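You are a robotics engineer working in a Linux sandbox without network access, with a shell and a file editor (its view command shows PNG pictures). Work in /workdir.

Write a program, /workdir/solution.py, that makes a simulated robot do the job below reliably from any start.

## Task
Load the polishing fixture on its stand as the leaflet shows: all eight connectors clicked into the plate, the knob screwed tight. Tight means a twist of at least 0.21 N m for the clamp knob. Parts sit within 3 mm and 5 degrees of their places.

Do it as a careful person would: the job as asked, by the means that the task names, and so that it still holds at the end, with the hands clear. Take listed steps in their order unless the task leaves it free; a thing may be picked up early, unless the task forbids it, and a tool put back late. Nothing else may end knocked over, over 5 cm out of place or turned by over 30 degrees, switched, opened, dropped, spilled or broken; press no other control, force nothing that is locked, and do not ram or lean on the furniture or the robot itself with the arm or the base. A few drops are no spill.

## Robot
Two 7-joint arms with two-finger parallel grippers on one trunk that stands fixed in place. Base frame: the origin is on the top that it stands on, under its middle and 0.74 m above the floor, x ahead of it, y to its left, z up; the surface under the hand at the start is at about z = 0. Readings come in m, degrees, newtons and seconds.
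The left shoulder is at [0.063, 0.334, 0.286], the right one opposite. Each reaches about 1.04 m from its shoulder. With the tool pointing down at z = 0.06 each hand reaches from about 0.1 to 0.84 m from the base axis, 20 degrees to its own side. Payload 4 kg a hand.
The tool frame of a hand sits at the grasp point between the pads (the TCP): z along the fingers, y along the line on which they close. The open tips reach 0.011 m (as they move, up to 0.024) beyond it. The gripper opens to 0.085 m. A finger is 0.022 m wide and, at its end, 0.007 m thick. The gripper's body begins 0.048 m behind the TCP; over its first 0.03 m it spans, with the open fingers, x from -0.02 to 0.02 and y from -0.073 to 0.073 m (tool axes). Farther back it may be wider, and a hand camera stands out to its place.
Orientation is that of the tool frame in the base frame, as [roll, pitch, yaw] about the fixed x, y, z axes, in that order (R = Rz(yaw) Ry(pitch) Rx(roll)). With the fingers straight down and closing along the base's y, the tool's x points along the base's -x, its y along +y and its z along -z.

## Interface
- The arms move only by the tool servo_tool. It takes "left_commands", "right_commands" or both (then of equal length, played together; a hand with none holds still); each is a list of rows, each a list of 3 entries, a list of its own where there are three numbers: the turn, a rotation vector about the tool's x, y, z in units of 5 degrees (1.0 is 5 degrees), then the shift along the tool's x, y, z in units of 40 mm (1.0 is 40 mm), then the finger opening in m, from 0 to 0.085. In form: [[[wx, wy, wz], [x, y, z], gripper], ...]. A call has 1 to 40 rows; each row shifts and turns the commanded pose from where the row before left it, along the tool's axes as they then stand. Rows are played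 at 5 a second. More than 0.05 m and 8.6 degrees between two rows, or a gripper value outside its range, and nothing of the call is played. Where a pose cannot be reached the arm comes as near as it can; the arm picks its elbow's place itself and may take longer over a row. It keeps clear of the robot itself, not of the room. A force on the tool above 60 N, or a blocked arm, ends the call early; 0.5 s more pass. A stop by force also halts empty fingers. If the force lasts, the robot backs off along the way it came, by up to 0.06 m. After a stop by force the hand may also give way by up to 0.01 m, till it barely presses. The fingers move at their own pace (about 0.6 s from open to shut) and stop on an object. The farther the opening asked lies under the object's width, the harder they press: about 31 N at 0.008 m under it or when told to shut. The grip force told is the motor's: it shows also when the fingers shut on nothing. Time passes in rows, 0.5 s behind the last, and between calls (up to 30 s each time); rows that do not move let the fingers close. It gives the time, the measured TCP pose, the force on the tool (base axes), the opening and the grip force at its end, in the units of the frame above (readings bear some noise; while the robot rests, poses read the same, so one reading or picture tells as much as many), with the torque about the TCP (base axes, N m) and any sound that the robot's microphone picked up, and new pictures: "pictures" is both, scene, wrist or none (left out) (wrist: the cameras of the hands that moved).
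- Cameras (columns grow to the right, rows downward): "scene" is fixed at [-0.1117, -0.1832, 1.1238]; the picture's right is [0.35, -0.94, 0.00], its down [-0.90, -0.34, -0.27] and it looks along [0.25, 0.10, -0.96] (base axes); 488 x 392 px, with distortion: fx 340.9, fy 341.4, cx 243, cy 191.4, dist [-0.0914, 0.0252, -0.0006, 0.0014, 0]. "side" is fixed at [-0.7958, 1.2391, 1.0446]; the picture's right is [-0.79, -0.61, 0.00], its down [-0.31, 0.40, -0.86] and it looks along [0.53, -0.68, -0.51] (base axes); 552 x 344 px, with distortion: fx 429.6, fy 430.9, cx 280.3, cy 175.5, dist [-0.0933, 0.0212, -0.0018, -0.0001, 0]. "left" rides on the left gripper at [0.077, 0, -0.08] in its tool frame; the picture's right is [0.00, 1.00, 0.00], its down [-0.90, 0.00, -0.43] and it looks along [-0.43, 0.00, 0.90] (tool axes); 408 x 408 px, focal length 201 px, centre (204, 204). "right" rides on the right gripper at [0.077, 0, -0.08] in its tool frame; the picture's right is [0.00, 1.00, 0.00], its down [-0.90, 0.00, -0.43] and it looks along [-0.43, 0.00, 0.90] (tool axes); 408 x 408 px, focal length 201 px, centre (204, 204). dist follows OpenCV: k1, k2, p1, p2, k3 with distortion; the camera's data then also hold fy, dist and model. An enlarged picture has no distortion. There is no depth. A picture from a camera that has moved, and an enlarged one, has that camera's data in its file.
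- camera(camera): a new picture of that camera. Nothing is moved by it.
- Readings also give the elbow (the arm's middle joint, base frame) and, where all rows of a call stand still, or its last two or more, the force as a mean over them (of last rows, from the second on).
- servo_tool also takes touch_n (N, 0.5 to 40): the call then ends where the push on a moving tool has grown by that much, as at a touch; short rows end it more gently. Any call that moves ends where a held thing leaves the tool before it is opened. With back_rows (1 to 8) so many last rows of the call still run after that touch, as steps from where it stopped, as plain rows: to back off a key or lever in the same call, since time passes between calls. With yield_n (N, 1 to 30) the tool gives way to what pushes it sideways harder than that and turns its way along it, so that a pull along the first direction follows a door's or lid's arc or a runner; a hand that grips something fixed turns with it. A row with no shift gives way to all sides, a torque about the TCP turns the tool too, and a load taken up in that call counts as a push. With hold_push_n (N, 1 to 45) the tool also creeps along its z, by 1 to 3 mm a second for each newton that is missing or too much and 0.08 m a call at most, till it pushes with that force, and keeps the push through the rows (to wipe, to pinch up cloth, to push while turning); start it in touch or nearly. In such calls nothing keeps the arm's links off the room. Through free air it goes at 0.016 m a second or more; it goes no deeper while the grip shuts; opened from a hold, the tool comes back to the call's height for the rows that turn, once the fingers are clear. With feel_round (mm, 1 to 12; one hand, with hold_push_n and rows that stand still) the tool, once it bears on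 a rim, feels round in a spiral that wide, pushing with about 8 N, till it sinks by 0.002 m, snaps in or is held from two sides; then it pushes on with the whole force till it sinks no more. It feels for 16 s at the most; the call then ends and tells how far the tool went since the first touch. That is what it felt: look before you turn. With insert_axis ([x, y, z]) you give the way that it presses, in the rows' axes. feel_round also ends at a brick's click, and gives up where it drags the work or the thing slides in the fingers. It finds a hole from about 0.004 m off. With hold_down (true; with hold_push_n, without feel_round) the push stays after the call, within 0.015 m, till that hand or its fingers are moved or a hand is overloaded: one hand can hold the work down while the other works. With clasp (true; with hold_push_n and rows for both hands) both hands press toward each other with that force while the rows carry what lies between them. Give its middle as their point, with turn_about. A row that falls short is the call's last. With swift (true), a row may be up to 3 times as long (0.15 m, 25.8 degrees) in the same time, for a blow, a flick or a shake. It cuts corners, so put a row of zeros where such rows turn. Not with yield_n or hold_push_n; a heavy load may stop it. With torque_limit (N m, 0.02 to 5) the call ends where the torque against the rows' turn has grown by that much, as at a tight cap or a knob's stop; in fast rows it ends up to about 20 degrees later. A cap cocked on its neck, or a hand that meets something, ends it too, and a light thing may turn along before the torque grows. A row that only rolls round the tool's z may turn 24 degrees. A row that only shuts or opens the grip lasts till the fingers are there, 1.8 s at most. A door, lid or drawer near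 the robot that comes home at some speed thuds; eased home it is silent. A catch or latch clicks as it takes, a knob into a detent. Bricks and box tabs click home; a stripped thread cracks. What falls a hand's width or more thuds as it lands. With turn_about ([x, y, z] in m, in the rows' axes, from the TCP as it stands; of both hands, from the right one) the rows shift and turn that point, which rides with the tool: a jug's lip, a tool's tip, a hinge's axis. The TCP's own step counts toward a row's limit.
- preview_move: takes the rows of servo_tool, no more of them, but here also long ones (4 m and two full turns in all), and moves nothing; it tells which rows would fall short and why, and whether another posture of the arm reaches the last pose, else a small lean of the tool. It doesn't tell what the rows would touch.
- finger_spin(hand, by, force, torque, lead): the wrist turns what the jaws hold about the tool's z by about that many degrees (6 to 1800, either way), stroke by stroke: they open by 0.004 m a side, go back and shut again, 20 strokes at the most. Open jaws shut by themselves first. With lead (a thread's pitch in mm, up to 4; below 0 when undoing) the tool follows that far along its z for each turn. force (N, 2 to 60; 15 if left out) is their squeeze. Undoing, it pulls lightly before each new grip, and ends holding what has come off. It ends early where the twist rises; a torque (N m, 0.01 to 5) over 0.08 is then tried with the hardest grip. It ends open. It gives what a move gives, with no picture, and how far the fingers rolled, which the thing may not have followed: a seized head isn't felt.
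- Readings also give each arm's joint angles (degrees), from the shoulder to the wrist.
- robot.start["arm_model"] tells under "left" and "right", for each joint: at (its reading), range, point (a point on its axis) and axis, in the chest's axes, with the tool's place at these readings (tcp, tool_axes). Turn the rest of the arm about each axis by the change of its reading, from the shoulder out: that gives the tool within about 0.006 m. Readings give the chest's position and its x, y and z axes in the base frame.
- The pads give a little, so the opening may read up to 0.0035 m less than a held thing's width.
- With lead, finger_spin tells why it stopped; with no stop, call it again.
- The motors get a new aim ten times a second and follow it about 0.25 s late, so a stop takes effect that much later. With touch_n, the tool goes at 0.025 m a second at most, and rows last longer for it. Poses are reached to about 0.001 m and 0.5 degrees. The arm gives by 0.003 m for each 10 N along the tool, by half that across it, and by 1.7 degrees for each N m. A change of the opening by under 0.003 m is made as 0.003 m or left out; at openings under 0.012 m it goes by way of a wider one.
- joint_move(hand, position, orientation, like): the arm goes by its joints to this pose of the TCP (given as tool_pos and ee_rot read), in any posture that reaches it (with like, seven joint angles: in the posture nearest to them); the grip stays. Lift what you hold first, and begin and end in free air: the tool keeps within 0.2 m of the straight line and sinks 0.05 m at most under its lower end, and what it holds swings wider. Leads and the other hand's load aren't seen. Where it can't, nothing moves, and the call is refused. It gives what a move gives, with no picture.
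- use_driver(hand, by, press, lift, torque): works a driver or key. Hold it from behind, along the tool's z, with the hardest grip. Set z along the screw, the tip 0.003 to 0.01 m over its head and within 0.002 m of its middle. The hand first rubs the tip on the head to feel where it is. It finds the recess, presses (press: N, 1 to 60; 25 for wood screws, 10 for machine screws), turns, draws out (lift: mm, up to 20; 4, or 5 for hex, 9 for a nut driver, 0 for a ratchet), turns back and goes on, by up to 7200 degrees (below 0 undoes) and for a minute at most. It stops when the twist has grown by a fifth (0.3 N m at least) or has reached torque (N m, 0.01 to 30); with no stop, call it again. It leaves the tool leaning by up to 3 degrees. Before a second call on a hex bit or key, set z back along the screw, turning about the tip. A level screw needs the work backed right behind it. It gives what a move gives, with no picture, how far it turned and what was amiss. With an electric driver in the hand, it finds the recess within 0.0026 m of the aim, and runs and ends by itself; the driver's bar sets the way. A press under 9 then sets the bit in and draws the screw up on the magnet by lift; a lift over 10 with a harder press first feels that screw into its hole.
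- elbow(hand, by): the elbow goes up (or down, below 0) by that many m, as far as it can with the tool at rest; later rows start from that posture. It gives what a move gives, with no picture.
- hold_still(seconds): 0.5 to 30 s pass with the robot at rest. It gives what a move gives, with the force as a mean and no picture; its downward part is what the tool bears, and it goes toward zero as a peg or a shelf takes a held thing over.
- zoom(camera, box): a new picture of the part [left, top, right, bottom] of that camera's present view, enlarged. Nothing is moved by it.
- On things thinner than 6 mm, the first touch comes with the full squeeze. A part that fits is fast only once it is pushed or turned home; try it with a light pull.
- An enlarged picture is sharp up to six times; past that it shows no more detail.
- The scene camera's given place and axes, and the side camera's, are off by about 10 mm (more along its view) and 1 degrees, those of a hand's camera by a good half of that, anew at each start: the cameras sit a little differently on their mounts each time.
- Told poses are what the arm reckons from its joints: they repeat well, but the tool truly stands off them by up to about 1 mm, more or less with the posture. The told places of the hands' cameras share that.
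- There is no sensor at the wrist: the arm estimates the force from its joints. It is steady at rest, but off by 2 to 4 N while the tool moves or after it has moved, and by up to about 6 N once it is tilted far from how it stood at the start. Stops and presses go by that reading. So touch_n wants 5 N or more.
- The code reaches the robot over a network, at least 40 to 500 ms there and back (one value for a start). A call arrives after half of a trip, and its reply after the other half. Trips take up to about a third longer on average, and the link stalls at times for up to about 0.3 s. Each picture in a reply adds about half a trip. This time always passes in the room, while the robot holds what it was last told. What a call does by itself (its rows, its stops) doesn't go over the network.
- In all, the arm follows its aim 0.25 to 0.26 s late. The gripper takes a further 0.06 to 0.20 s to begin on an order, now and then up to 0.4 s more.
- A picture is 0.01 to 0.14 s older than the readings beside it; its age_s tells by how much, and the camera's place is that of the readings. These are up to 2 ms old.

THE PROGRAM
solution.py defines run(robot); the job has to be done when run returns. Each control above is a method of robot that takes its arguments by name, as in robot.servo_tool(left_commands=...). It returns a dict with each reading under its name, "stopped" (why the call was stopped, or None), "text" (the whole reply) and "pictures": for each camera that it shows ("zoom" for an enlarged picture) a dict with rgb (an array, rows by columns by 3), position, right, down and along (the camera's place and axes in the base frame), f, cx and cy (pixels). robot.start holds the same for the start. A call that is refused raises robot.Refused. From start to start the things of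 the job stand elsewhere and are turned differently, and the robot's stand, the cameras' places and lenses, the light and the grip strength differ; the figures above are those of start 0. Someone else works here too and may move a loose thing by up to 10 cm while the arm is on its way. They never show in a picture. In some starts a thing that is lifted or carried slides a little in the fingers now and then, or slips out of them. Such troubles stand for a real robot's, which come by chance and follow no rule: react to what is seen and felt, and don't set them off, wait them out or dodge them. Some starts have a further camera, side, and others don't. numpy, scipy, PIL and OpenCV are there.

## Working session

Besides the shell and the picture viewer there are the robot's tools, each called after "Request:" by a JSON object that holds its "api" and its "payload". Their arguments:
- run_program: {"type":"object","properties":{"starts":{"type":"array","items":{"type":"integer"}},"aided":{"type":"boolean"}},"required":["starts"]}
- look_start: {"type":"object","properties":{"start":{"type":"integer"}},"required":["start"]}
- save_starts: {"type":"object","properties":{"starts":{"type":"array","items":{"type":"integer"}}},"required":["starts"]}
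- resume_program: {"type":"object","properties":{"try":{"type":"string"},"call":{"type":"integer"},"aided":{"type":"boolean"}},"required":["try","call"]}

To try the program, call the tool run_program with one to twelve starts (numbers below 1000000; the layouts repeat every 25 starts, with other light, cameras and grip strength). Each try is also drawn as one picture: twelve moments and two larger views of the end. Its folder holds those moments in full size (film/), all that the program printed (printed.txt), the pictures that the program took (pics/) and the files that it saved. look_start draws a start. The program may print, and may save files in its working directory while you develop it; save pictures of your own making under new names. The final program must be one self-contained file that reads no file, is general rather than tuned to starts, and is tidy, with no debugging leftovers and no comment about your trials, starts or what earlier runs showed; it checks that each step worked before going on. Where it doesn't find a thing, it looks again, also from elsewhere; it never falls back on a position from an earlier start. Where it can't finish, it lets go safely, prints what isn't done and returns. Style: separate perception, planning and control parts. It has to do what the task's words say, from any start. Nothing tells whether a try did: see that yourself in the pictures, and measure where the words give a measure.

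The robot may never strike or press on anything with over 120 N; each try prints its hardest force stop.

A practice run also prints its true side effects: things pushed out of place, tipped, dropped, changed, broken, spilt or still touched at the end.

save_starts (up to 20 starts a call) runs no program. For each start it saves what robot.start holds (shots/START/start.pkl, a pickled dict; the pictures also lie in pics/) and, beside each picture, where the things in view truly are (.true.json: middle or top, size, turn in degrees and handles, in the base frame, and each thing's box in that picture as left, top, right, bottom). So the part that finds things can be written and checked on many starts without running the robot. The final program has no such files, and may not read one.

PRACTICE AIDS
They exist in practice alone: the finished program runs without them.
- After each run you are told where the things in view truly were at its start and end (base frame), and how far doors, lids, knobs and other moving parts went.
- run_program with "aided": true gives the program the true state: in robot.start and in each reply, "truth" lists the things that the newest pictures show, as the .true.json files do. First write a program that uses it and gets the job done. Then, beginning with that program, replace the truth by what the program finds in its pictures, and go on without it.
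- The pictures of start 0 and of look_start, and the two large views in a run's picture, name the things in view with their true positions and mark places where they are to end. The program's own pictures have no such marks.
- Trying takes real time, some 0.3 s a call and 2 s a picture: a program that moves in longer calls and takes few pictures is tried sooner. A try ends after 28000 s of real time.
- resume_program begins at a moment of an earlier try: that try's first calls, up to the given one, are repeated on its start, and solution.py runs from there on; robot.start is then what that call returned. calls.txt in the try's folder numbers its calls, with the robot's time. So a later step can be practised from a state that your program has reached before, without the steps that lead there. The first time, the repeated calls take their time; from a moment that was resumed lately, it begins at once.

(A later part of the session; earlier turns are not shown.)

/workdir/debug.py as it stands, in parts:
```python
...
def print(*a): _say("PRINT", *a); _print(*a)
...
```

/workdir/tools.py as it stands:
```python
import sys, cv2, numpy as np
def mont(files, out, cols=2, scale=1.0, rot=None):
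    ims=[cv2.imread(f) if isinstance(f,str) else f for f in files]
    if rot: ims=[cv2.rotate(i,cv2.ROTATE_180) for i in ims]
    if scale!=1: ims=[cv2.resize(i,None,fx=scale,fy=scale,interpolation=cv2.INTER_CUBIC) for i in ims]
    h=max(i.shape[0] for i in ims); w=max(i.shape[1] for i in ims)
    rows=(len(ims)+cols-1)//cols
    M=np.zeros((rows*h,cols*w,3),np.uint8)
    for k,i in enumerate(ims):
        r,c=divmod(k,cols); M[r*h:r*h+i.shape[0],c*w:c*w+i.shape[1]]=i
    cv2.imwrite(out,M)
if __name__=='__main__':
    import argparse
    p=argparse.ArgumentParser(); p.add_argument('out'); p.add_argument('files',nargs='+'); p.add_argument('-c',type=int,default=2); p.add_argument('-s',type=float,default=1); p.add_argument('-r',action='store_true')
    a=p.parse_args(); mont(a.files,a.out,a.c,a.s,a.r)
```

Request:
{"api": "run_program", "payload": {"starts": [45,46,47,48,49,138,139,140,141,142,143,144], "aided": false}}

```text
start 45: the program ran to its end; ended at 814 s after 453 calls; force stops 0; side effects: none; picture: runs/048_start45/film.png
truly, at the start (base frame, m): polishing plate middle [0.297, -0.007, 0.047], turned -30.0 degrees; boot guide middle [0.377, 0.188, 0.015], turned -13.0 degrees; large ring weight middle [0.136, -0.441, 0.007], turned -66.0 degrees; small ring weight middle [0.143, -0.604, 0.007], turned -23.0 degrees; cured connector middle [0.229, -0.363, 0.036], turned -96.0 degrees; cured connector middle [0.224, -0.405, 0.036], turned -96.0 degrees; cured connector middle [0.22, -0.447, 0.036], turned -96.0 degrees; cured connector middle [0.216, -0.489, 0.036], turned -96.0 degrees; cured connector middle [0.334, -0.336, 0.036], turned -97.0 degrees; cured connector middle [0.329, -0.378, 0.036], turned -97.0 degrees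; cured connector middle [0.324, -0.42, 0.036], turned -97.0 degrees; cured connector middle [0.318, -0.461, 0.036], turned -97.0 degrees; clamp knob middle [0.091, -0.057, 0.009], turned 163.0 degrees; leaflet middle [0.534, -0.291, 0.133], turned -85.0 degrees; far connector holder middle [0.326, -0.399, 0.009], turned -97.0 degrees; near connector holder middle [0.222, -0.426, 0.009], turned -96.0 degrees
truly, at the end (base frame, m): polishing plate middle [0.255, -0.2, 0.077], turned -89.0 degrees; boot guide middle [0.255, -0.2, 0.073], turned -46.0 degrees; large ring weight middle [0.255, -0.199, 0.094], turned -177.0 degrees; small ring weight middle [0.255, -0.199, 0.108], turned 3.0 degrees; cured connector middle [0.238, -0.245, 0.061], turned 91.0 degrees; cured connector middle [0.211, -0.219, 0.061], turned -90.0 degrees; cured connector middle [0.21, -0.183, 0.061], turned -89.0 degrees; cured connector middle [0.236, -0.156, 0.061], turned -89.0 degrees; cured connector middle [0.273, -0.156, 0.061], turned -89.0 degrees; cured connector middle [0.274, -0.244, 0.061], turned -89.0 degrees; cured connector middle [0.299, -0.181, 0.061], turned -89.0 degrees; cured connector middle [0.3, -0.218, 0.061], turned -88.0 degrees; clamp knob middle [0.255, -0.2, 0.124], turned 90.0 degrees
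Setback: the right arm didn't arrive: stopped (right hand): the held thing left the tool; the commanded pose is now the measured one.
Setback: the connector slipped out.
Setback: the fingers didn't close on the boot guide.
Setback: something was moved.
Setback: the clamp knob has slid in the fingers.
The fixture is loaded and the knob is tight.

start 46: the program ran to its end; ended at 741 s after 325 calls; force stops 0; side effects: none; picture: runs/048_start46/film.png
truly, at the start (base frame, m): polishing plate middle [0.205, 0.194, 0.047], turned -69.0 degrees; boot guide middle [0.402, 0.28, 0.015], turned -90.0 degrees; large ring weight middle [0.016, -0.169, 0.007], turned -27.0 degrees; small ring weight middle [0.308, -0.397, 0.007], turned -7.0 degrees; cured connector middle [0.114, -0.074, 0.036], turned -62.0 degrees; cured connector middle [0.134, -0.111, 0.036], turned -62.0 degrees; cured connector middle [0.154, -0.148, 0.036], turned -62.0 degrees; cured connector middle [0.173, -0.185, 0.036], turned -62.0 degrees; cured connector middle [0.351, -0.115, 0.036], turned -90.0 degrees; cured connector middle [0.351, -0.157, 0.036], turned -90.0 degrees; cured connector middle [0.351, -0.199, 0.036], turned -90.0 degrees; cured connector middle [0.351, -0.241, 0.036], turned -90.0 degrees; clamp knob middle [0.354, 0.023, 0.009], turned 50.0 degrees; leaflet middle [0.544, -0.08, 0.133], turned -106.0 degrees
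truly, at the end (base frame, m): polishing plate middle [0.255, 0.0, 0.077], turned -89.0 degrees; boot guide middle [0.255, -0.001, 0.073], turned -178.0 degrees; large ring weight middle [0.255, -0.001, 0.094], turned 31.0 degrees; small ring weight middle [0.255, -0.001, 0.108], turned -52.0 degrees; cured connector middle [0.21, 0.017, 0.061], turned -89.0 degrees; cured connector middle [0.236, 0.044, 0.061], turned -89.0 degrees; cured connector middle [0.238, -0.045, 0.061], turned -89.0 degrees; cured connector middle [0.211, -0.019, 0.061], turned -88.0 degrees; cured connector middle [0.299, 0.019, 0.061], turned -89.0 degrees; cured connector middle [0.274, -0.044, 0.061], turned -89.0 degrees; cured connector middle [0.273, 0.045, 0.061], turned -89.0 degrees; cured connector middle [0.3, -0.017, 0.061], turned -89.0 degrees; clamp knob middle [0.255, 0.0, 0.124], turned 23.0 degrees
Setback: the small ring weight has slid in the fingers.
The fixture is loaded and the knob is tight.

start 47: the program ran to its end; ended at 653 s after 363 calls; force stops 0; side effects: none; picture: runs/048_start47/film.png
truly, at the start (base frame, m): polishing plate middle [0.21, 0.181, 0.047], turned -80.0 degrees; boot guide middle [0.22, 0.41, 0.015], turned -125.0 degrees; large ring weight middle [0.299, -0.222, 0.007], turned -22.0 degrees; small ring weight middle [0.241, -0.341, 0.007], turned 61.0 degrees; cured connector middle [0.055, -0.08, 0.036], turned -76.0 degrees; cured connector middle [0.065, -0.121, 0.036], turned -76.0 degrees; cured connector middle [0.075, -0.162, 0.036], turned -76.0 degrees; cured connector middle [0.086, -0.202, 0.036], turned -76.0 degrees; cured connector middle [0.217, -0.124, 0.036], turned -91.0 degrees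; cured connector middle [0.216, -0.166, 0.036], turned -91.0 degrees; cured connector middle [0.215, -0.208, 0.036], turned -91.0 degrees; cured connector middle [0.215, -0.25, 0.036], turned -91.0 degrees; clamp knob middle [0.059, 0.192, 0.009], turned 39.0 degrees; leaflet middle [0.447, 0.053, 0.133], turned -97.0 degrees; far connector holder middle [0.216, -0.187, 0.009], turned -91.0 degrees
truly, at the end (base frame, m): polishing plate middle [0.155, 0.0, 0.077], turned -90.0 degrees; boot guide middle [0.155, -0.001, 0.073], turned -135.0 degrees; large ring weight middle [0.155, 0.0, 0.094], turned -22.0 degrees; small ring weight middle [0.154, 0.0, 0.108], turned 106.0 degrees; cured connector middle [0.111, -0.019, 0.061], turned -90.0 degrees; cured connector middle [0.137, -0.045, 0.061], turned 90.0 degrees; cured connector middle [0.173, 0.044, 0.061], turned -90.0 degrees; cured connector middle [0.199, -0.018, 0.061], turned -90.0 degrees; cured connector middle [0.199, 0.018, 0.061], turned -89.0 degrees; cured connector middle [0.173, -0.044, 0.061], turned -90.0 degrees; clamp knob middle [0.155, 0.0, 0.124], turned -19.0 degrees
The fixture is loaded and the knob is tight.

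start 48: the program ran to its end; ended at 782 s after 397 calls; force stops 0; side effects: none; picture: runs/048_start48/film.png
truly, at the start (base frame, m): polishing plate middle [0.036, -0.169, 0.047], turned 140.0 degrees; boot guide middle [-0.07, 0.16, 0.015], turned 38.0 degrees; large ring weight middle [0.451, -0.442, 0.007], turned 176.0 degrees; small ring weight middle [0.369, -0.158, 0.007], turned 116.0 degrees; cured connector middle [0.162, -0.262, 0.036], turned -45.0 degrees; cured connector middle [0.192, -0.292, 0.036], turned -45.0 degrees; cured connector middle [0.222, -0.322, 0.036], turned -45.0 degrees; cured connector middle [0.251, -0.352, 0.036], turned -45.0 degrees; cured connector middle [0.254, -0.246, 0.036], turned -16.0 degrees; cured connector middle [0.294, -0.257, 0.036], turned -16.0 degrees; cured connector middle [0.335, -0.269, 0.036], turned -16.0 degrees; cured connector middle [0.375, -0.28, 0.036], turned -16.0 degrees; clamp knob middle [0.296, -0.032, 0.009], turned 107.0 degrees; leaflet middle [0.414, 0.08, 0.133], turned -38.0 degrees; far connector holder middle [0.315, -0.263, 0.009], turned -16.0 degrees; near connector holder middle [0.207, -0.307, 0.009], turned -45.0 degrees
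truly, at the end (base frame, m): polishing plate middle [0.18, -0.102, 0.077], turned 136.0 degrees; boot guide middle [0.18, -0.102, 0.073], turned 90.0 degrees; large ring weight middle [0.18, -0.101, 0.094], turned -63.0 degrees; small ring weight middle [0.18, -0.101, 0.108], turned 147.0 degrees; cured connector middle [0.162, -0.147, 0.061], turned -45.0 degrees; cured connector middle [0.136, -0.121, 0.061], turned -44.0 degrees; cured connector middle [0.199, -0.146, 0.061], turned -44.0 degrees; cured connector middle [0.136, -0.084, 0.061], turned -44.0 degrees; cured connector middle [0.161, -0.058, 0.061], turned -44.0 degrees; cured connector middle [0.225, -0.12, 0.061], turned -43.0 degrees; cured connector middle [0.198, -0.058, 0.061], turned -45.0 degrees; cured connector middle [0.224, -0.083, 0.061], turned -44.0 degrees; clamp knob middle [0.18, -0.102, 0.124], turned 66.0 degrees
Setback: a joint move was refused: it found no way there; nothing moved.
Setback: a joint move was refused: it found no way there; nothing moved.
Setback: a joint move was refused: it found no way there; nothing moved.
Setback: a joint move was refused: it found no way there; nothing moved.
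Setback: a joint move was refused: it found no way there; nothing moved.
Setback: a joint move was refused: it found no way there; nothing moved.
Setback: a joint move was refused: it found no way there; nothing moved.
Setback: a joint move was refused: it found no way there; nothing moved.
Setback: a joint move was refused: it found no way there; nothing moved.
Setback: a joint move was refused: it found no way there; nothing moved.
Setback: a joint move was refused: it found no way there; nothing moved.
Setback: a joint move was refused: it found no way there; nothing moved.
Setback: a joint move was refused: it found no way there; nothing moved.
Setback: the boot guide slipped out.
Setback: the clamp knob has slid in the fingers.
The fixture is loaded and the knob is tight.

start 49: the program ran to its end; ended at 719 s after 359 calls; force stops 0; side effects: none; picture: runs/048_start49/film.png
truly, at the start (base frame, m): polishing plate middle [0.198, 0.231, 0.047], turned -76.0 degrees; boot guide middle [0.144, 0.482, 0.015], turned 50.0 degrees; large ring weight middle [0.028, -0.206, 0.007], turned -94.0 degrees; small ring weight middle [0.424, -0.216, 0.007], turned -89.0 degrees; cured connector middle [0.157, -0.111, 0.036], turned -109.0 degrees; cured connector middle [0.13, -0.191, 0.036], turned -109.0 degrees; cured connector middle [0.116, -0.23, 0.036], turned -109.0 degrees; cured connector middle [0.227, -0.14, 0.036], turned -76.0 degrees; cured connector middle [0.237, -0.181, 0.036], turned -76.0 degrees; cured connector middle [0.247, -0.222, 0.036], turned -76.0 degrees; cured connector middle [0.257, -0.263, 0.036], turned -76.0 degrees; clamp knob middle [0.307, 0.37, 0.009], turned -153.0 degrees; leaflet middle [0.445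, 0.084, 0.133], turned -97.0 degrees; far connector holder middle [0.242, -0.202, 0.009], turned -76.0 degrees; near connector holder middle [0.137, -0.171, 0.009], turned -109.0 degrees
truly, at the end (base frame, m): polishing plate middle [0.205, 0.05, 0.077], turned -88.0 degrees; boot guide middle [0.205, 0.05, 0.073], turned 1.0 degrees; large ring weight middle [0.205, 0.049, 0.094], turned -78.0 degrees; small ring weight middle [0.205, 0.05, 0.108], turned -67.0 degrees; cured connector middle [0.185, 0.094, 0.061], turned -88.0 degrees; cured connector middle [0.16, 0.067, 0.061], turned -88.0 degrees; cured connector middle [0.188, 0.005, 0.061], turned 91.0 degrees; cured connector middle [0.222, 0.095, 0.061], turned -89.0 degrees; cured connector middle [0.25, 0.033, 0.061], turned -88.0 degrees; cured connector middle [0.249, 0.07, 0.061], turned -88.0 degrees; cured connector middle [0.225, 0.006, 0.061], turned -89.0 degrees; clamp knob middle [0.205, 0.05, 0.124], turned 76.0 degrees
Setback: the boot guide has slid in the fingers.
Setback: the small ring weight slipped out.
The fixture is loaded and the knob is tight.

start 138: the program ran to its end; ended at 682 s after 357 calls; force stops 0; side effects: none; picture: runs/048_start138/film.png
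truly, at the start (base frame, m): polishing plate middle [0.25, 0.318, 0.047], turned -74.0 degrees; boot guide middle [0.218, 0.553, 0.015], turned 153.0 degrees; large ring weight middle [-0.012, -0.237, 0.007], turned -80.0 degrees; small ring weight middle [0.256, -0.223, 0.007], turned 103.0 degrees; cured connector middle [0.095, 0.051, 0.036], turned -73.0 degrees; cured connector middle [0.107, 0.011, 0.036], turned -73.0 degrees; cured connector middle [0.12, -0.029, 0.036], turned -73.0 degrees; cured connector middle [0.132, -0.069, 0.036], turned -73.0 degrees; cured connector middle [0.247, -0.041, 0.036], turned -57.0 degrees; cured connector middle [0.27, -0.076, 0.036], turned -57.0 degrees; cured connector middle [0.293, -0.111, 0.036], turned -57.0 degrees; cured connector middle [0.316, -0.146, 0.036], turned -57.0 degrees; clamp knob middle [0.073, 0.127, 0.009], turned 36.0 degrees; leaflet middle [0.462, 0.047, 0.133], turned -91.0 degrees; far connector holder middle [0.281, -0.093, 0.009], turned -57.0 degrees; near connector holder middle [0.113, -0.009, 0.009], turned -73.0 degrees
truly, at the end (base frame, m): polishing plate middle [0.205, 0.1, 0.077], turned -89.0 degrees; boot guide middle [0.205, 0.1, 0.073], turned 91.0 degrees; large ring weight middle [0.205, 0.1, 0.094], turned -2.0 degrees; small ring weight middle [0.205, 0.1, 0.108], turned 121.0 degrees; cured connector middle [0.161, 0.08, 0.061], turned -89.0 degrees; cured connector middle [0.16, 0.117, 0.061], turned -89.0 degrees; cured connector middle [0.186, 0.144, 0.061], turned -89.0 degrees; cured connector middle [0.224, 0.056, 0.061], turned -89.0 degrees; clamp knob middle [0.205, 0.1, 0.124], turned -19.0 degrees
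The fixture is loaded and the knob is tight.

start 139: the program ran to its end; ended at 869 s after 420 calls; force stops 0; side effects: none; picture: runs/048_start139/film.png
truly, at the start (base frame, m): polishing plate middle [0.114, -0.095, 0.047], turned 20.0 degrees; boot guide middle [-0.092, -0.213, 0.015], turned 67.0 degrees; large ring weight middle [0.421, -0.588, 0.007], turned -149.0 degrees; small ring weight middle [0.486, -0.322, 0.007], turned -137.0 degrees; cured connector middle [0.299, -0.406, 0.036], turned -66.0 degrees; cured connector middle [0.316, -0.444, 0.036], turned -66.0 degrees; cured connector middle [0.333, -0.482, 0.036], turned -66.0 degrees; cured connector middle [0.351, -0.521, 0.036], turned -66.0 degrees; cured connector middle [0.404, -0.346, 0.036], turned -54.0 degrees; cured connector middle [0.429, -0.38, 0.036], turned -54.0 degrees; cured connector middle [0.454, -0.414, 0.036], turned -54.0 degrees; cured connector middle [0.478, -0.448, 0.036], turned -54.0 degrees; clamp knob middle [0.29, -0.137, 0.009], turned -178.0 degrees; leaflet middle [0.382, 0.017, 0.133], turned -40.0 degrees; far connector holder middle [0.441, -0.397, 0.009], turned -54.0 degrees; near connector holder middle [0.325, -0.463, 0.009], turned -66.0 degrees
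truly, at the end (base frame, m): polishing plate middle [0.251, -0.244, 0.077], turned -44.0 degrees; boot guide middle [0.251, -0.244, 0.073], turned 90.0 degrees; large ring weight middle [0.252, -0.245, 0.094], turned -105.0 degrees; small ring weight middle [0.251, -0.244, 0.108], turned -151.0 degrees; cured connector middle [0.206, -0.227, 0.061], turned -44.0 degrees; cured connector middle [0.271, -0.288, 0.061], turned -44.0 degrees; cured connector middle [0.234, -0.289, 0.061], turned -44.0 degrees; cured connector middle [0.207, -0.263, 0.061], turned -43.0 degrees; cured connector middle [0.232, -0.2, 0.061], turned -45.0 degrees; cured connector middle [0.295, -0.225, 0.061], turned -42.0 degrees; cured connector middle [0.269, -0.199, 0.061], turned -43.0 degrees; cured connector middle [0.296, -0.261, 0.061], turned -44.0 degrees; clamp knob middle [0.251, -0.244, 0.124], turned 129.0 degrees
Setback: the polishing plate has slid in the fingers.
Setback: the boot guide doesn't go down.
The fixture is loaded and the knob is tight.

start 140: the program ran to its end; ended at 636 s after 328 calls; force stops 0; side effects: none; picture: runs/048_start140/film.png
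truly, at the start (base frame, m): polishing plate middle [0.197, 0.17, 0.047], turned -122.0 degrees; boot guide middle [0.289, 0.389, 0.015], turned 157.0 degrees; large ring weight middle [0.414, -0.348, 0.007], turned -102.0 degrees; small ring weight middle [0.385, -0.2, 0.007], turned -176.0 degrees; cured connector middle [0.189, -0.174, 0.036], turned -98.0 degrees; cured connector middle [0.183, -0.216, 0.036], turned -98.0 degrees; cured connector middle [0.177, -0.257, 0.036], turned -98.0 degrees; cured connector middle [0.172, -0.299, 0.036], turned -98.0 degrees; cured connector middle [0.289, -0.129, 0.036], turned -84.0 degrees; cured connector middle [0.294, -0.171, 0.036], turned -84.0 degrees; cured connector middle [0.298, -0.213, 0.036], turned -84.0 degrees; cured connector middle [0.302, -0.255, 0.036], turned -84.0 degrees; clamp knob middle [0.497, 0.268, 0.009], turned -43.0 degrees; leaflet middle [0.533, -0.077, 0.133], turned -87.0 degrees; far connector holder middle [0.296, -0.192, 0.009], turned -84.0 degrees; near connector holder middle [0.18, -0.237, 0.009], turned -98.0 degrees
truly, at the end (base frame, m): polishing plate middle [0.255, 0.0, 0.077], turned -90.0 degrees; boot guide middle [0.255, 0.0, 0.073], turned 135.0 degrees; large ring weight middle [0.255, 0.0, 0.094], turned -46.0 degrees; small ring weight middle [0.255, 0.001, 0.108], turned -101.0 degrees; cured connector middle [0.237, 0.044, 0.061], turned -90.0 degrees; cured connector middle [0.236, -0.044, 0.061], turned -91.0 degrees; cured connector middle [0.211, -0.018, 0.061], turned -90.0 degrees; cured connector middle [0.211, 0.019, 0.061], turned 89.0 degrees; cured connector middle [0.274, 0.044, 0.061], turned -90.0 degrees; cured connector middle [0.273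, -0.045, 0.061], turned -90.0 degrees; cured connector middle [0.299, 0.018, 0.061], turned -90.0 degrees; cured connector middle [0.299, -0.019, 0.061], turned -89.0 degrees; clamp knob middle [0.255, 0.0, 0.124], turned -111.0 degrees
The fixture is loaded and the knob is tight.

start 141: the program ran to its end; ended at 733 s after 357 calls; force stops 0; side effects: none; picture: runs/048_start141/film.png
truly, at the start (base frame, m): polishing plate middle [0.22, -0.031, 0.047], turned -36.0 degrees; boot guide middle [0.124, 0.193, 0.015], turned -99.0 degrees; large ring weight middle [0.061, -0.485, 0.007], turned 95.0 degrees; small ring weight middle [0.394, -0.484, 0.007], turned -115.0 degrees; cured connector middle [0.187, -0.371, 0.036], turned -74.0 degrees; cured connector middle [0.198, -0.411, 0.036], turned -74.0 degrees; cured connector middle [0.21, -0.452, 0.036], turned -74.0 degrees; cured connector middle [0.222, -0.492, 0.036], turned -74.0 degrees; cured connector middle [0.344, -0.277, 0.036], turned -99.0 degrees; cured connector middle [0.338, -0.318, 0.036], turned -99.0 degrees; cured connector middle [0.331, -0.36, 0.036], turned -99.0 degrees; cured connector middle [0.324, -0.401, 0.036], turned -99.0 degrees; clamp knob middle [0.403, 0.05, 0.009], turned 79.0 degrees; leaflet middle [0.511, -0.196, 0.133], turned -91.0 degrees; far connector holder middle [0.334, -0.339, 0.009], turned -99.0 degrees; near connector holder middle [0.204, -0.431, 0.009], turned -74.0 degrees
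truly, at the end (base frame, m): polishing plate middle [0.255, -0.2, 0.077], turned -88.0 degrees; boot guide middle [0.255, -0.2, 0.073], turned -178.0 degrees; large ring weight middle [0.255, -0.2, 0.094], turned 98.0 degrees; small ring weight middle [0.255, -0.2, 0.108], turned -99.0 degrees; cured connector middle [0.21, -0.183, 0.061], turned -87.0 degrees; cured connector middle [0.238, -0.245, 0.061], turned 92.0 degrees; cured connector middle [0.211, -0.219, 0.061], turned -88.0 degrees; cured connector middle [0.235, -0.156, 0.061], turned 92.0 degrees; cured connector middle [0.275, -0.244, 0.061], turned -89.0 degrees; cured connector middle [0.272, -0.155, 0.061], turned -89.0 degrees; cured connector middle [0.299, -0.181, 0.061], turned -88.0 degrees; cured connector middle [0.3, -0.217, 0.061], turned -88.0 degrees; clamp knob middle [0.255, -0.2, 0.124], turned -7.0 degrees
The fixture is loaded and the knob is tight.

start 142: the program ran to its end; ended at 641 s after 330 calls; force stops 0; side effects: none; picture: runs/048_start142/film.png
truly, at the start (base frame, m): polishing plate middle [0.243, 0.269, 0.047], turned -97.0 degrees; boot guide middle [0.304, 0.492, 0.015], turned -157.0 degrees; large ring weight middle [0.171, -0.406, 0.007], turned -25.0 degrees; small ring weight middle [0.015, -0.215, 0.007], turned 178.0 degrees; cured connector middle [0.308, -0.045, 0.036], turned -93.0 degrees; cured connector middle [0.306, -0.087, 0.036], turned -93.0 degrees; cured connector middle [0.304, -0.129, 0.036], turned -93.0 degrees; cured connector middle [0.302, -0.171, 0.036], turned -93.0 degrees; clamp knob middle [0.302, 0.136, 0.009], turned 5.0 degrees; leaflet middle [0.481, 0.1, 0.133], turned -86.0 degrees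; far connector holder middle [0.305, -0.108, 0.009], turned -93.0 degrees; near connector holder middle [0.126, -0.064, 0.009], turned -68.0 degrees
truly, at the end (base frame, m): polishing plate middle [0.205, 0.05, 0.077], turned -88.0 degrees; boot guide middle [0.205, 0.05, 0.073], turned 47.0 degrees; large ring weight middle [0.205, 0.05, 0.094], turned -68.0 degrees; small ring weight middle [0.205, 0.05, 0.108], turned -120.0 degrees; cured connector middle [0.16, 0.067, 0.061], turned -88.0 degrees; cured connector middle [0.188, 0.005, 0.061], turned -89.0 degrees; cured connector middle [0.185, 0.094, 0.061], turned -88.0 degrees; cured connector middle [0.25, 0.033, 0.061], turned -88.0 degrees; cured connector middle [0.249, 0.07, 0.061], turned -88.0 degrees; cured connector middle [0.222, 0.095, 0.061], turned -90.0 degrees; cured connector middle [0.225, 0.006, 0.061], turned -88.0 degrees; clamp knob middle [0.205, 0.05, 0.124], turned -68.0 degrees
The fixture is loaded and the knob is tight.

start 143: the program ran to its end; ended at 719 s after 333 calls; force stops 0; side effects: none; picture: runs/048_start143/film.png
truly, at the start (base frame, m): polishing plate middle [0.119, 0.104, 0.047], turned 86.0 degrees; boot guide middle [0.356, 0.302, 0.015], turned -56.0 degrees; large ring weight middle [0.288, -0.469, 0.007], turned 99.0 degrees; small ring weight middle [0.434, -0.338, 0.007], turned -29.0 degrees; cured connector middle [0.179, -0.347, 0.036], turned -89.0 degrees; cured connector middle [0.18, -0.389, 0.036], turned -89.0 degrees; cured connector middle [0.271, -0.229, 0.036], turned -98.0 degrees; cured connector middle [0.266, -0.27, 0.036], turned -98.0 degrees; cured connector middle [0.26, -0.312, 0.036],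 turned -98.0 degrees; cured connector middle [0.255, -0.354, 0.036], turned -98.0 degrees; clamp knob middle [0.371, 0.132, 0.009], turned 177.0 degrees; leaflet middle [0.517, -0.065, 0.133], turned -89.0 degrees; far connector holder middle [0.263, -0.291, 0.009], turned -98.0 degrees; near connector holder middle [0.179, -0.326, 0.009], turned -89.0 degrees
truly, at the end (base frame, m): polishing plate middle [0.255, -0.1, 0.077], turned 91.0 degrees; boot guide middle [0.255, -0.1, 0.073], turned -89.0 degrees; large ring weight middle [0.255, -0.101, 0.094], turned -96.0 degrees; small ring weight middle [0.255, -0.101, 0.108], turned 46.0 degrees; cured connector middle [0.238, -0.145, 0.061], turned -91.0 degrees; cured connector middle [0.21, -0.083, 0.061], turned 91.0 degrees; cured connector middle [0.211, -0.12, 0.061], turned -87.0 degrees; cured connector middle [0.236, -0.056, 0.061], turned -89.0 degrees; cured connector middle [0.274, -0.144, 0.061], turned -89.0 degrees; cured connector middle [0.299, -0.081, 0.061], turned -88.0 degrees; cured connector middle [0.3, -0.118, 0.061], turned -88.0 degrees; clamp knob middle [0.255, -0.1, 0.124], turned 147.0 degrees
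Setback: the polishing plate isn't seen in its place.
The fixture is loaded and the knob is tight.

start 144: the program ran to its end; ended at 665 s after 338 calls; force stops 0; side effects: none; picture: runs/048_start144/film.png
truly, at the start (base frame, m): polishing plate middle [0.15, 0.182, 0.047], turned -150.0 degrees; boot guide middle [0.21, 0.4, 0.015], turned -35.0 degrees; large ring weight middle [0.161, -0.386, 0.007], turned 179.0 degrees; small ring weight middle [0.098, -0.221, 0.007], turned 142.0 degrees; cured connector middle [0.19, -0.127, 0.036], turned -76.0 degrees; cured connector middle [0.2, -0.168, 0.036], turned -76.0 degrees; cured connector middle [0.21, -0.209, 0.036], turned -76.0 degrees; cured connector middle [0.22, -0.249, 0.036], turned -76.0 degrees; cured connector middle [0.332, -0.127, 0.036], turned -94.0 degrees; cured connector middle [0.329, -0.169, 0.036], turned -94.0 degrees; cured connector middle [0.327, -0.211, 0.036], turned -94.0 degrees; cured connector middle [0.324, -0.253, 0.036], turned -94.0 degrees; clamp knob middle [0.288, 0.136, 0.009], turned -24.0 degrees; leaflet middle [0.472, -0.007, 0.133], turned -89.0 degrees; far connector holder middle [0.328, -0.19, 0.009], turned -94.0 degrees; near connector holder middle [0.205, -0.188, 0.009], turned -76.0 degrees
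truly, at the end (base frame, m): polishing plate middle [0.255, 0.0, 0.077], turned 92.0 degrees; boot guide middle [0.255, 0.0, 0.073], turned 1.0 degrees; large ring weight middle [0.255, -0.001, 0.094], turned 160.0 degrees; small ring weight middle [0.255, -0.001, 0.108], turned 166.0 degrees; cured connector middle [0.235, 0.044, 0.061], turned -89.0 degrees; cured connector middle [0.21, 0.017, 0.061], turned -88.0 degrees; cured connector middle [0.238, -0.045, 0.061], turned -88.0 degrees; cured connector middle [0.211, -0.02, 0.061], turned -88.0 degrees; cured connector middle [0.272, 0.045, 0.061], turned -89.0 degrees; cured connector middle [0.275, -0.044, 0.061], turned -89.0 degrees; cured connector middle [0.3, -0.017, 0.061], turned -88.0 degrees; cured connector middle [0.299, 0.019, 0.061], turned -89.0 degrees; clamp knob middle [0.255, 0.0, 0.124], turned -56.0 degrees
Setback: the boot guide has slid in the fingers.
The fixture is loaded and the knob is tight.
```

```bash
cd /workdir && cmp solution.py old/solution_047.py && echo identical; cat fin.py; ls runs/048_start47 runs/048_start47/film; ls runs/048_start47/pics | tail -12; python3 fin.py 048 3 47 49 138 142 143 && python3 -c "
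from PIL import Image; print(Image.open('v/a.png').size)"
```

```text
identical
import sys,glob,json,cv2,numpy as np
from tools import mont
run=sys.argv[1]; back=int(sys.argv[2]); ims=[]
for s in sys.argv[3:]:
    fs=sorted(glob.glob(f'runs/{run}_start{s}/pics/*_zoom.png'),key=lambda f:int(f.split('/')[-1].split('_')[0]))
    im=cv2.resize(cv2.imread(fs[-back]),(340,340)); cv2.putText(im,s,(4,22),0,.8,(0,255,255),2); ims.append(im)
mont(ims,'v/a.png',4,1)
runs/048_start47:
calls.txt
film
film.png
pics
printed.txt
solution.py

runs/048_start47/film:
00_0s.png
01_14s.png
02_38s.png
03_53s.png
04_91s.png
05_116s.png
06_166s.png
07_209s.png
08_299s.png
09_381s.png
10_590s.png
11_653s.png
378_right.json
378_right.png
379_zoom.json
379_zoom.png
382_zoom.json
382_zoom.png
388_zoom.json
388_zoom.png
391_zoom.json
391_zoom.png
402_zoom.json
402_zoom.png
(1360, 680)
```

View /workdir/v/a.png

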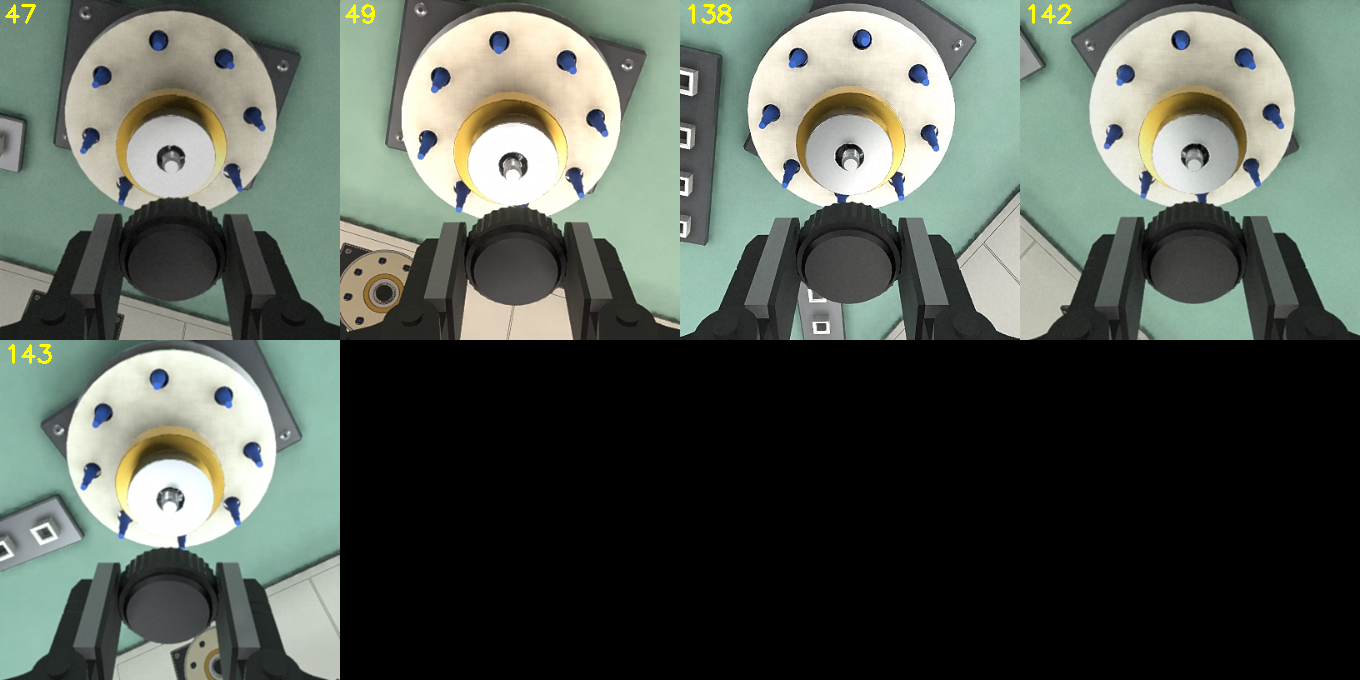

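```bash
cd /workdir && python3 - <<'E'
import glob,cv2
from tools import mont
ims=[]
for s in (47,49,142):
    fs=sorted(glob.glob(f'runs/048_start{s}/pics/*_zoom.png'),key=lambda f:int(f.split('/')[-1].split('_')[0]))
    for b in (8,7,2,1):
        im=cv2.resize(cv2.imread(fs[-b]),(340,340)); cv2.putText(im,f"{s} {fs[-b].split('/')[-1][:3]}",(4,22),0,.7,(0,255,255),2); ims.append(im)
mont(ims,'v/b.png',4,1)
E
for s in 45 46 47 48 49 138 139 140 141 142 143 144; do echo "== $s"; grep -n "finger_spin" runs/048_start$s/calls.txt | tail -2 | cut -c1-260; done; grep -n "TIGHT\|torque" solution.py | head -30
```

```text
== 45
448:448 743.4 s finger_spin
449:449 807.3 s finger_spin
== 46
319:319 677.3 s finger_spin
320:320 730.7 s finger_spin
== 47
357:357 590.0 s finger_spin
358:358 642.7 s finger_spin
== 48
378:378 708.2 s finger_spin
379:379 773.3 s finger_spin
== 49
353:353 637.9 s finger_spin
354:354 711.9 s finger_spin
== 138
351:351 618.3 s finger_spin
352:352 671.9 s finger_spin
== 139
415:415 796.0 s finger_spin
416:416 862.3 s finger_spin
== 140
322:322 561.3 s finger_spin
323:323 624.5 s finger_spin
== 141
352:352 662.0 s finger_spin
353:353 727.0 s finger_spin
== 142
324:324 569.3 s finger_spin
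325:325 632.9 s finger_spin
== 143
328:328 656.3 s finger_spin
329:329 709.9 s finger_spin
== 144
332:332 603.2 s finger_spin
333:333 656.3 s finger_spin
2302:        """The knob is tight once the twist rises to the torque at the thread's end; if it jams early, it is undone."""
2307:            turned += arm.spin(1800, force=15, torque=KNOB_TORQUE, lead=KNOB_LEAD)
2308:            if "rose to the torque" in (arm.stopped or ""):
```

View /workdir/v/b.png

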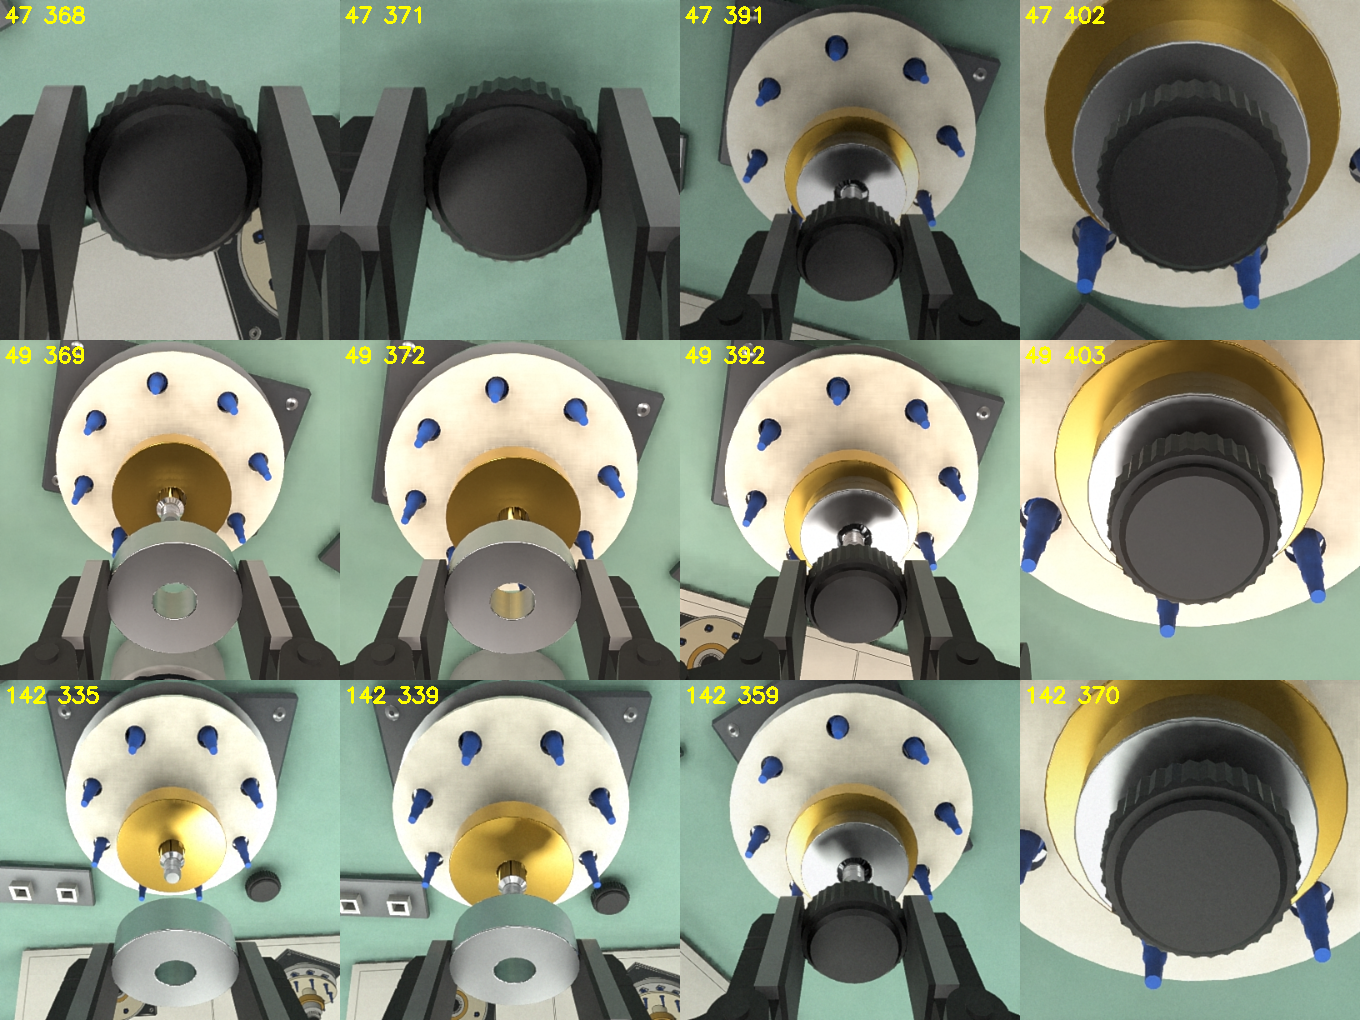

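```bash
cd /workdir && python3 - <<'E'
import glob,cv2
from tools import mont
ims=[]
fs=sorted(glob.glob('runs/048_start47/pics/*_zoom.png'),key=lambda f:int(f.split('/')[-1].split('_')[0]))
for f in fs[-24:-8]:
    im=cv2.resize(cv2.imread(f),(340,340)); cv2.putText(im,f.split('/')[-1][:3],(4,22),0,.7,(0,255,255),2); ims.append(im)
mont(ims,'v/b.png',4,1)
E
sed -n 2298,2325p solution.py; grep -n "^KNOB_TORQUE" solution.py
```

```text
                break
        arm.move(shifted(touching, (arm.pose[2, 3] - start[2, 3]) * UP), step=0.004)

    def screw_on(self, arm, goal):
        """The knob is tight once the twist rises to the torque at the thread's end; if it jams early, it is undone."""
        if self.sink(arm, goal, 6) > (KNOB_TURNS * KNOB_LEAD + 2) * MM:
            arm.feel_in(TOUCH)
        turned = 0
        for _ in range(8):
            turned += arm.spin(1800, force=15, torque=KNOB_TORQUE, lead=KNOB_LEAD)
            if "rose to the torque" in (arm.stopped or ""):
                if turned > 360 * KNOB_TURNS / 2:
                    return
                arm.spin(-turned - 180, force=30, lead=-KNOB_LEAD)
                turned = 0
        raise Failure("the clamp knob doesn't come tight")

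    def put_down(self, arm):
        """Set the held part down on the nearest free spot, whichever way up it is."""
        arm.rise_to(CLEAR_HEIGHT)
        for spot in self.pilot.planner.free_spots(self.held.kind, self.held.pose)[:1]:
            arm.move(shifted(arm.aim, (spot.pose - self.held.pose)[:3, 3] * (1, 1, 0)), touch_n=TOUCH)
        arm.sink(arm.aim[2, 3], TOUCH, 4 * MM)
        if arm.stopped:
            self.let_go(arm)
        arm.rise_to(CLEAR_HEIGHT)
        if self.held:
            raise Setback(f"there is nothing under the {self.held.kind.name}")
```

View /workdir/v/b.png

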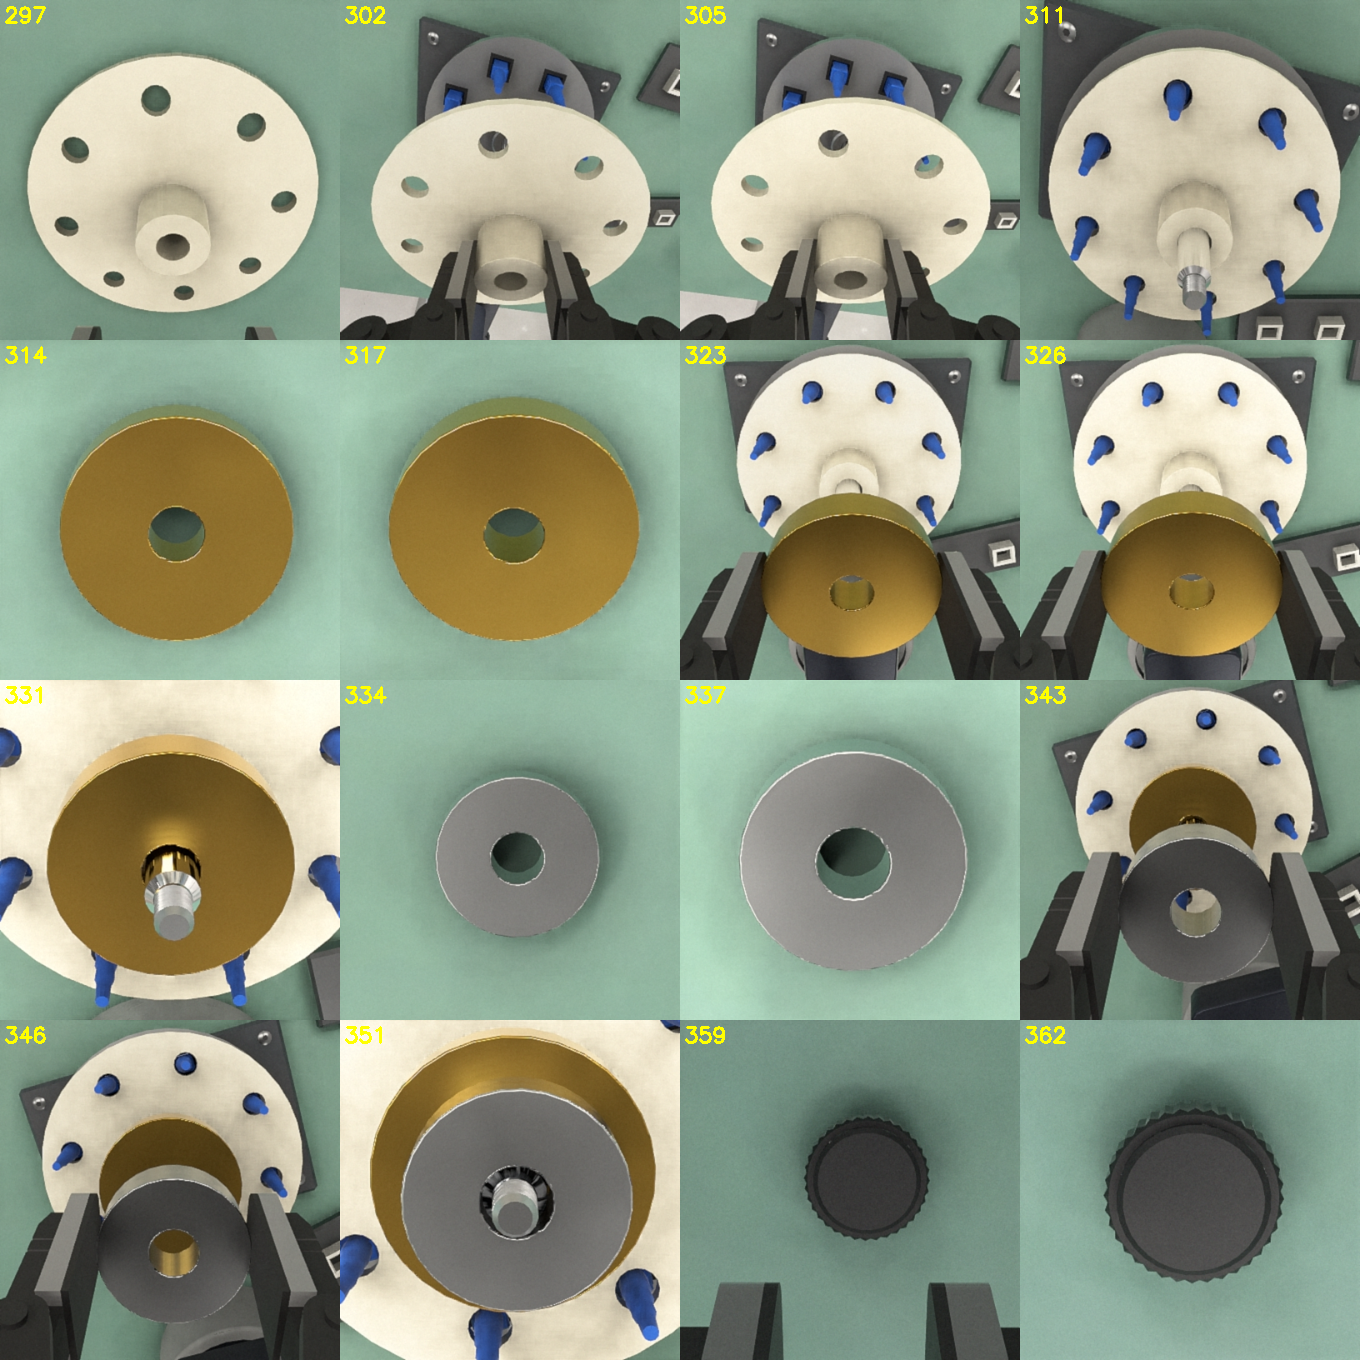

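```bash
cd /workdir && grep -n "KNOB_TORQUE" solution.py; for d in runs/047_* runs/048_*; do cmp -s $d/solution.py solution.py || echo "differs $d"; done; cat runs/04[78]_*/printed.txt | cut -c1-90 | sort | uniq -c | sort -rn; grep -l "slipped out" runs/04[78]_*/printed.txt; md5sum solution.py
```

```text
2088:KNOB_LEAD, KNOB_TURNS, KNOB_TORQUE = 1.25, 6, 0.38
2307:            turned += arm.spin(1800, force=15, torque=KNOB_TORQUE, lead=KNOB_LEAD)
     25 Setback: a joint move was refused: it found no way there; nothing moved.
     24 The fixture is loaded and the knob is tight.
      4 Setback: something was moved.
      3 Setback: the fingers didn't close on the large ring weight.
      3 Setback: the boot guide has slid in the fingers.
      2 Setback: the small ring weight slipped out.
      2 Setback: the small ring weight has slid in the fingers.
      2 Setback: the polishing plate isn't seen in its place.
      2 Setback: the fingers didn't close on the boot guide.
      2 Setback: the connector slipped out.
      2 Setback: the clamp knob has slid in the fingers.
      2 Setback: the boot guide doesn't go down.
      1 Setback: the right arm didn't arrive: stopped (right hand): the held thing left the tool; 
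      1 Setback: the polishing plate has slid in the fingers.
      1 Setback: the large ring weight has slid in the fingers.
      1 Setback: the connector has slid in the fingers.
      1 Setback: the boot guide slipped out.
      1 Setback: the boot guide isn't seen in its place.
runs/047_start20/printed.txt
runs/048_start45/printed.txt
runs/048_start48/printed.txt
runs/048_start49/printed.txt
9bc62b675dadc16819e52e5c92f89ec5  solution.py
```

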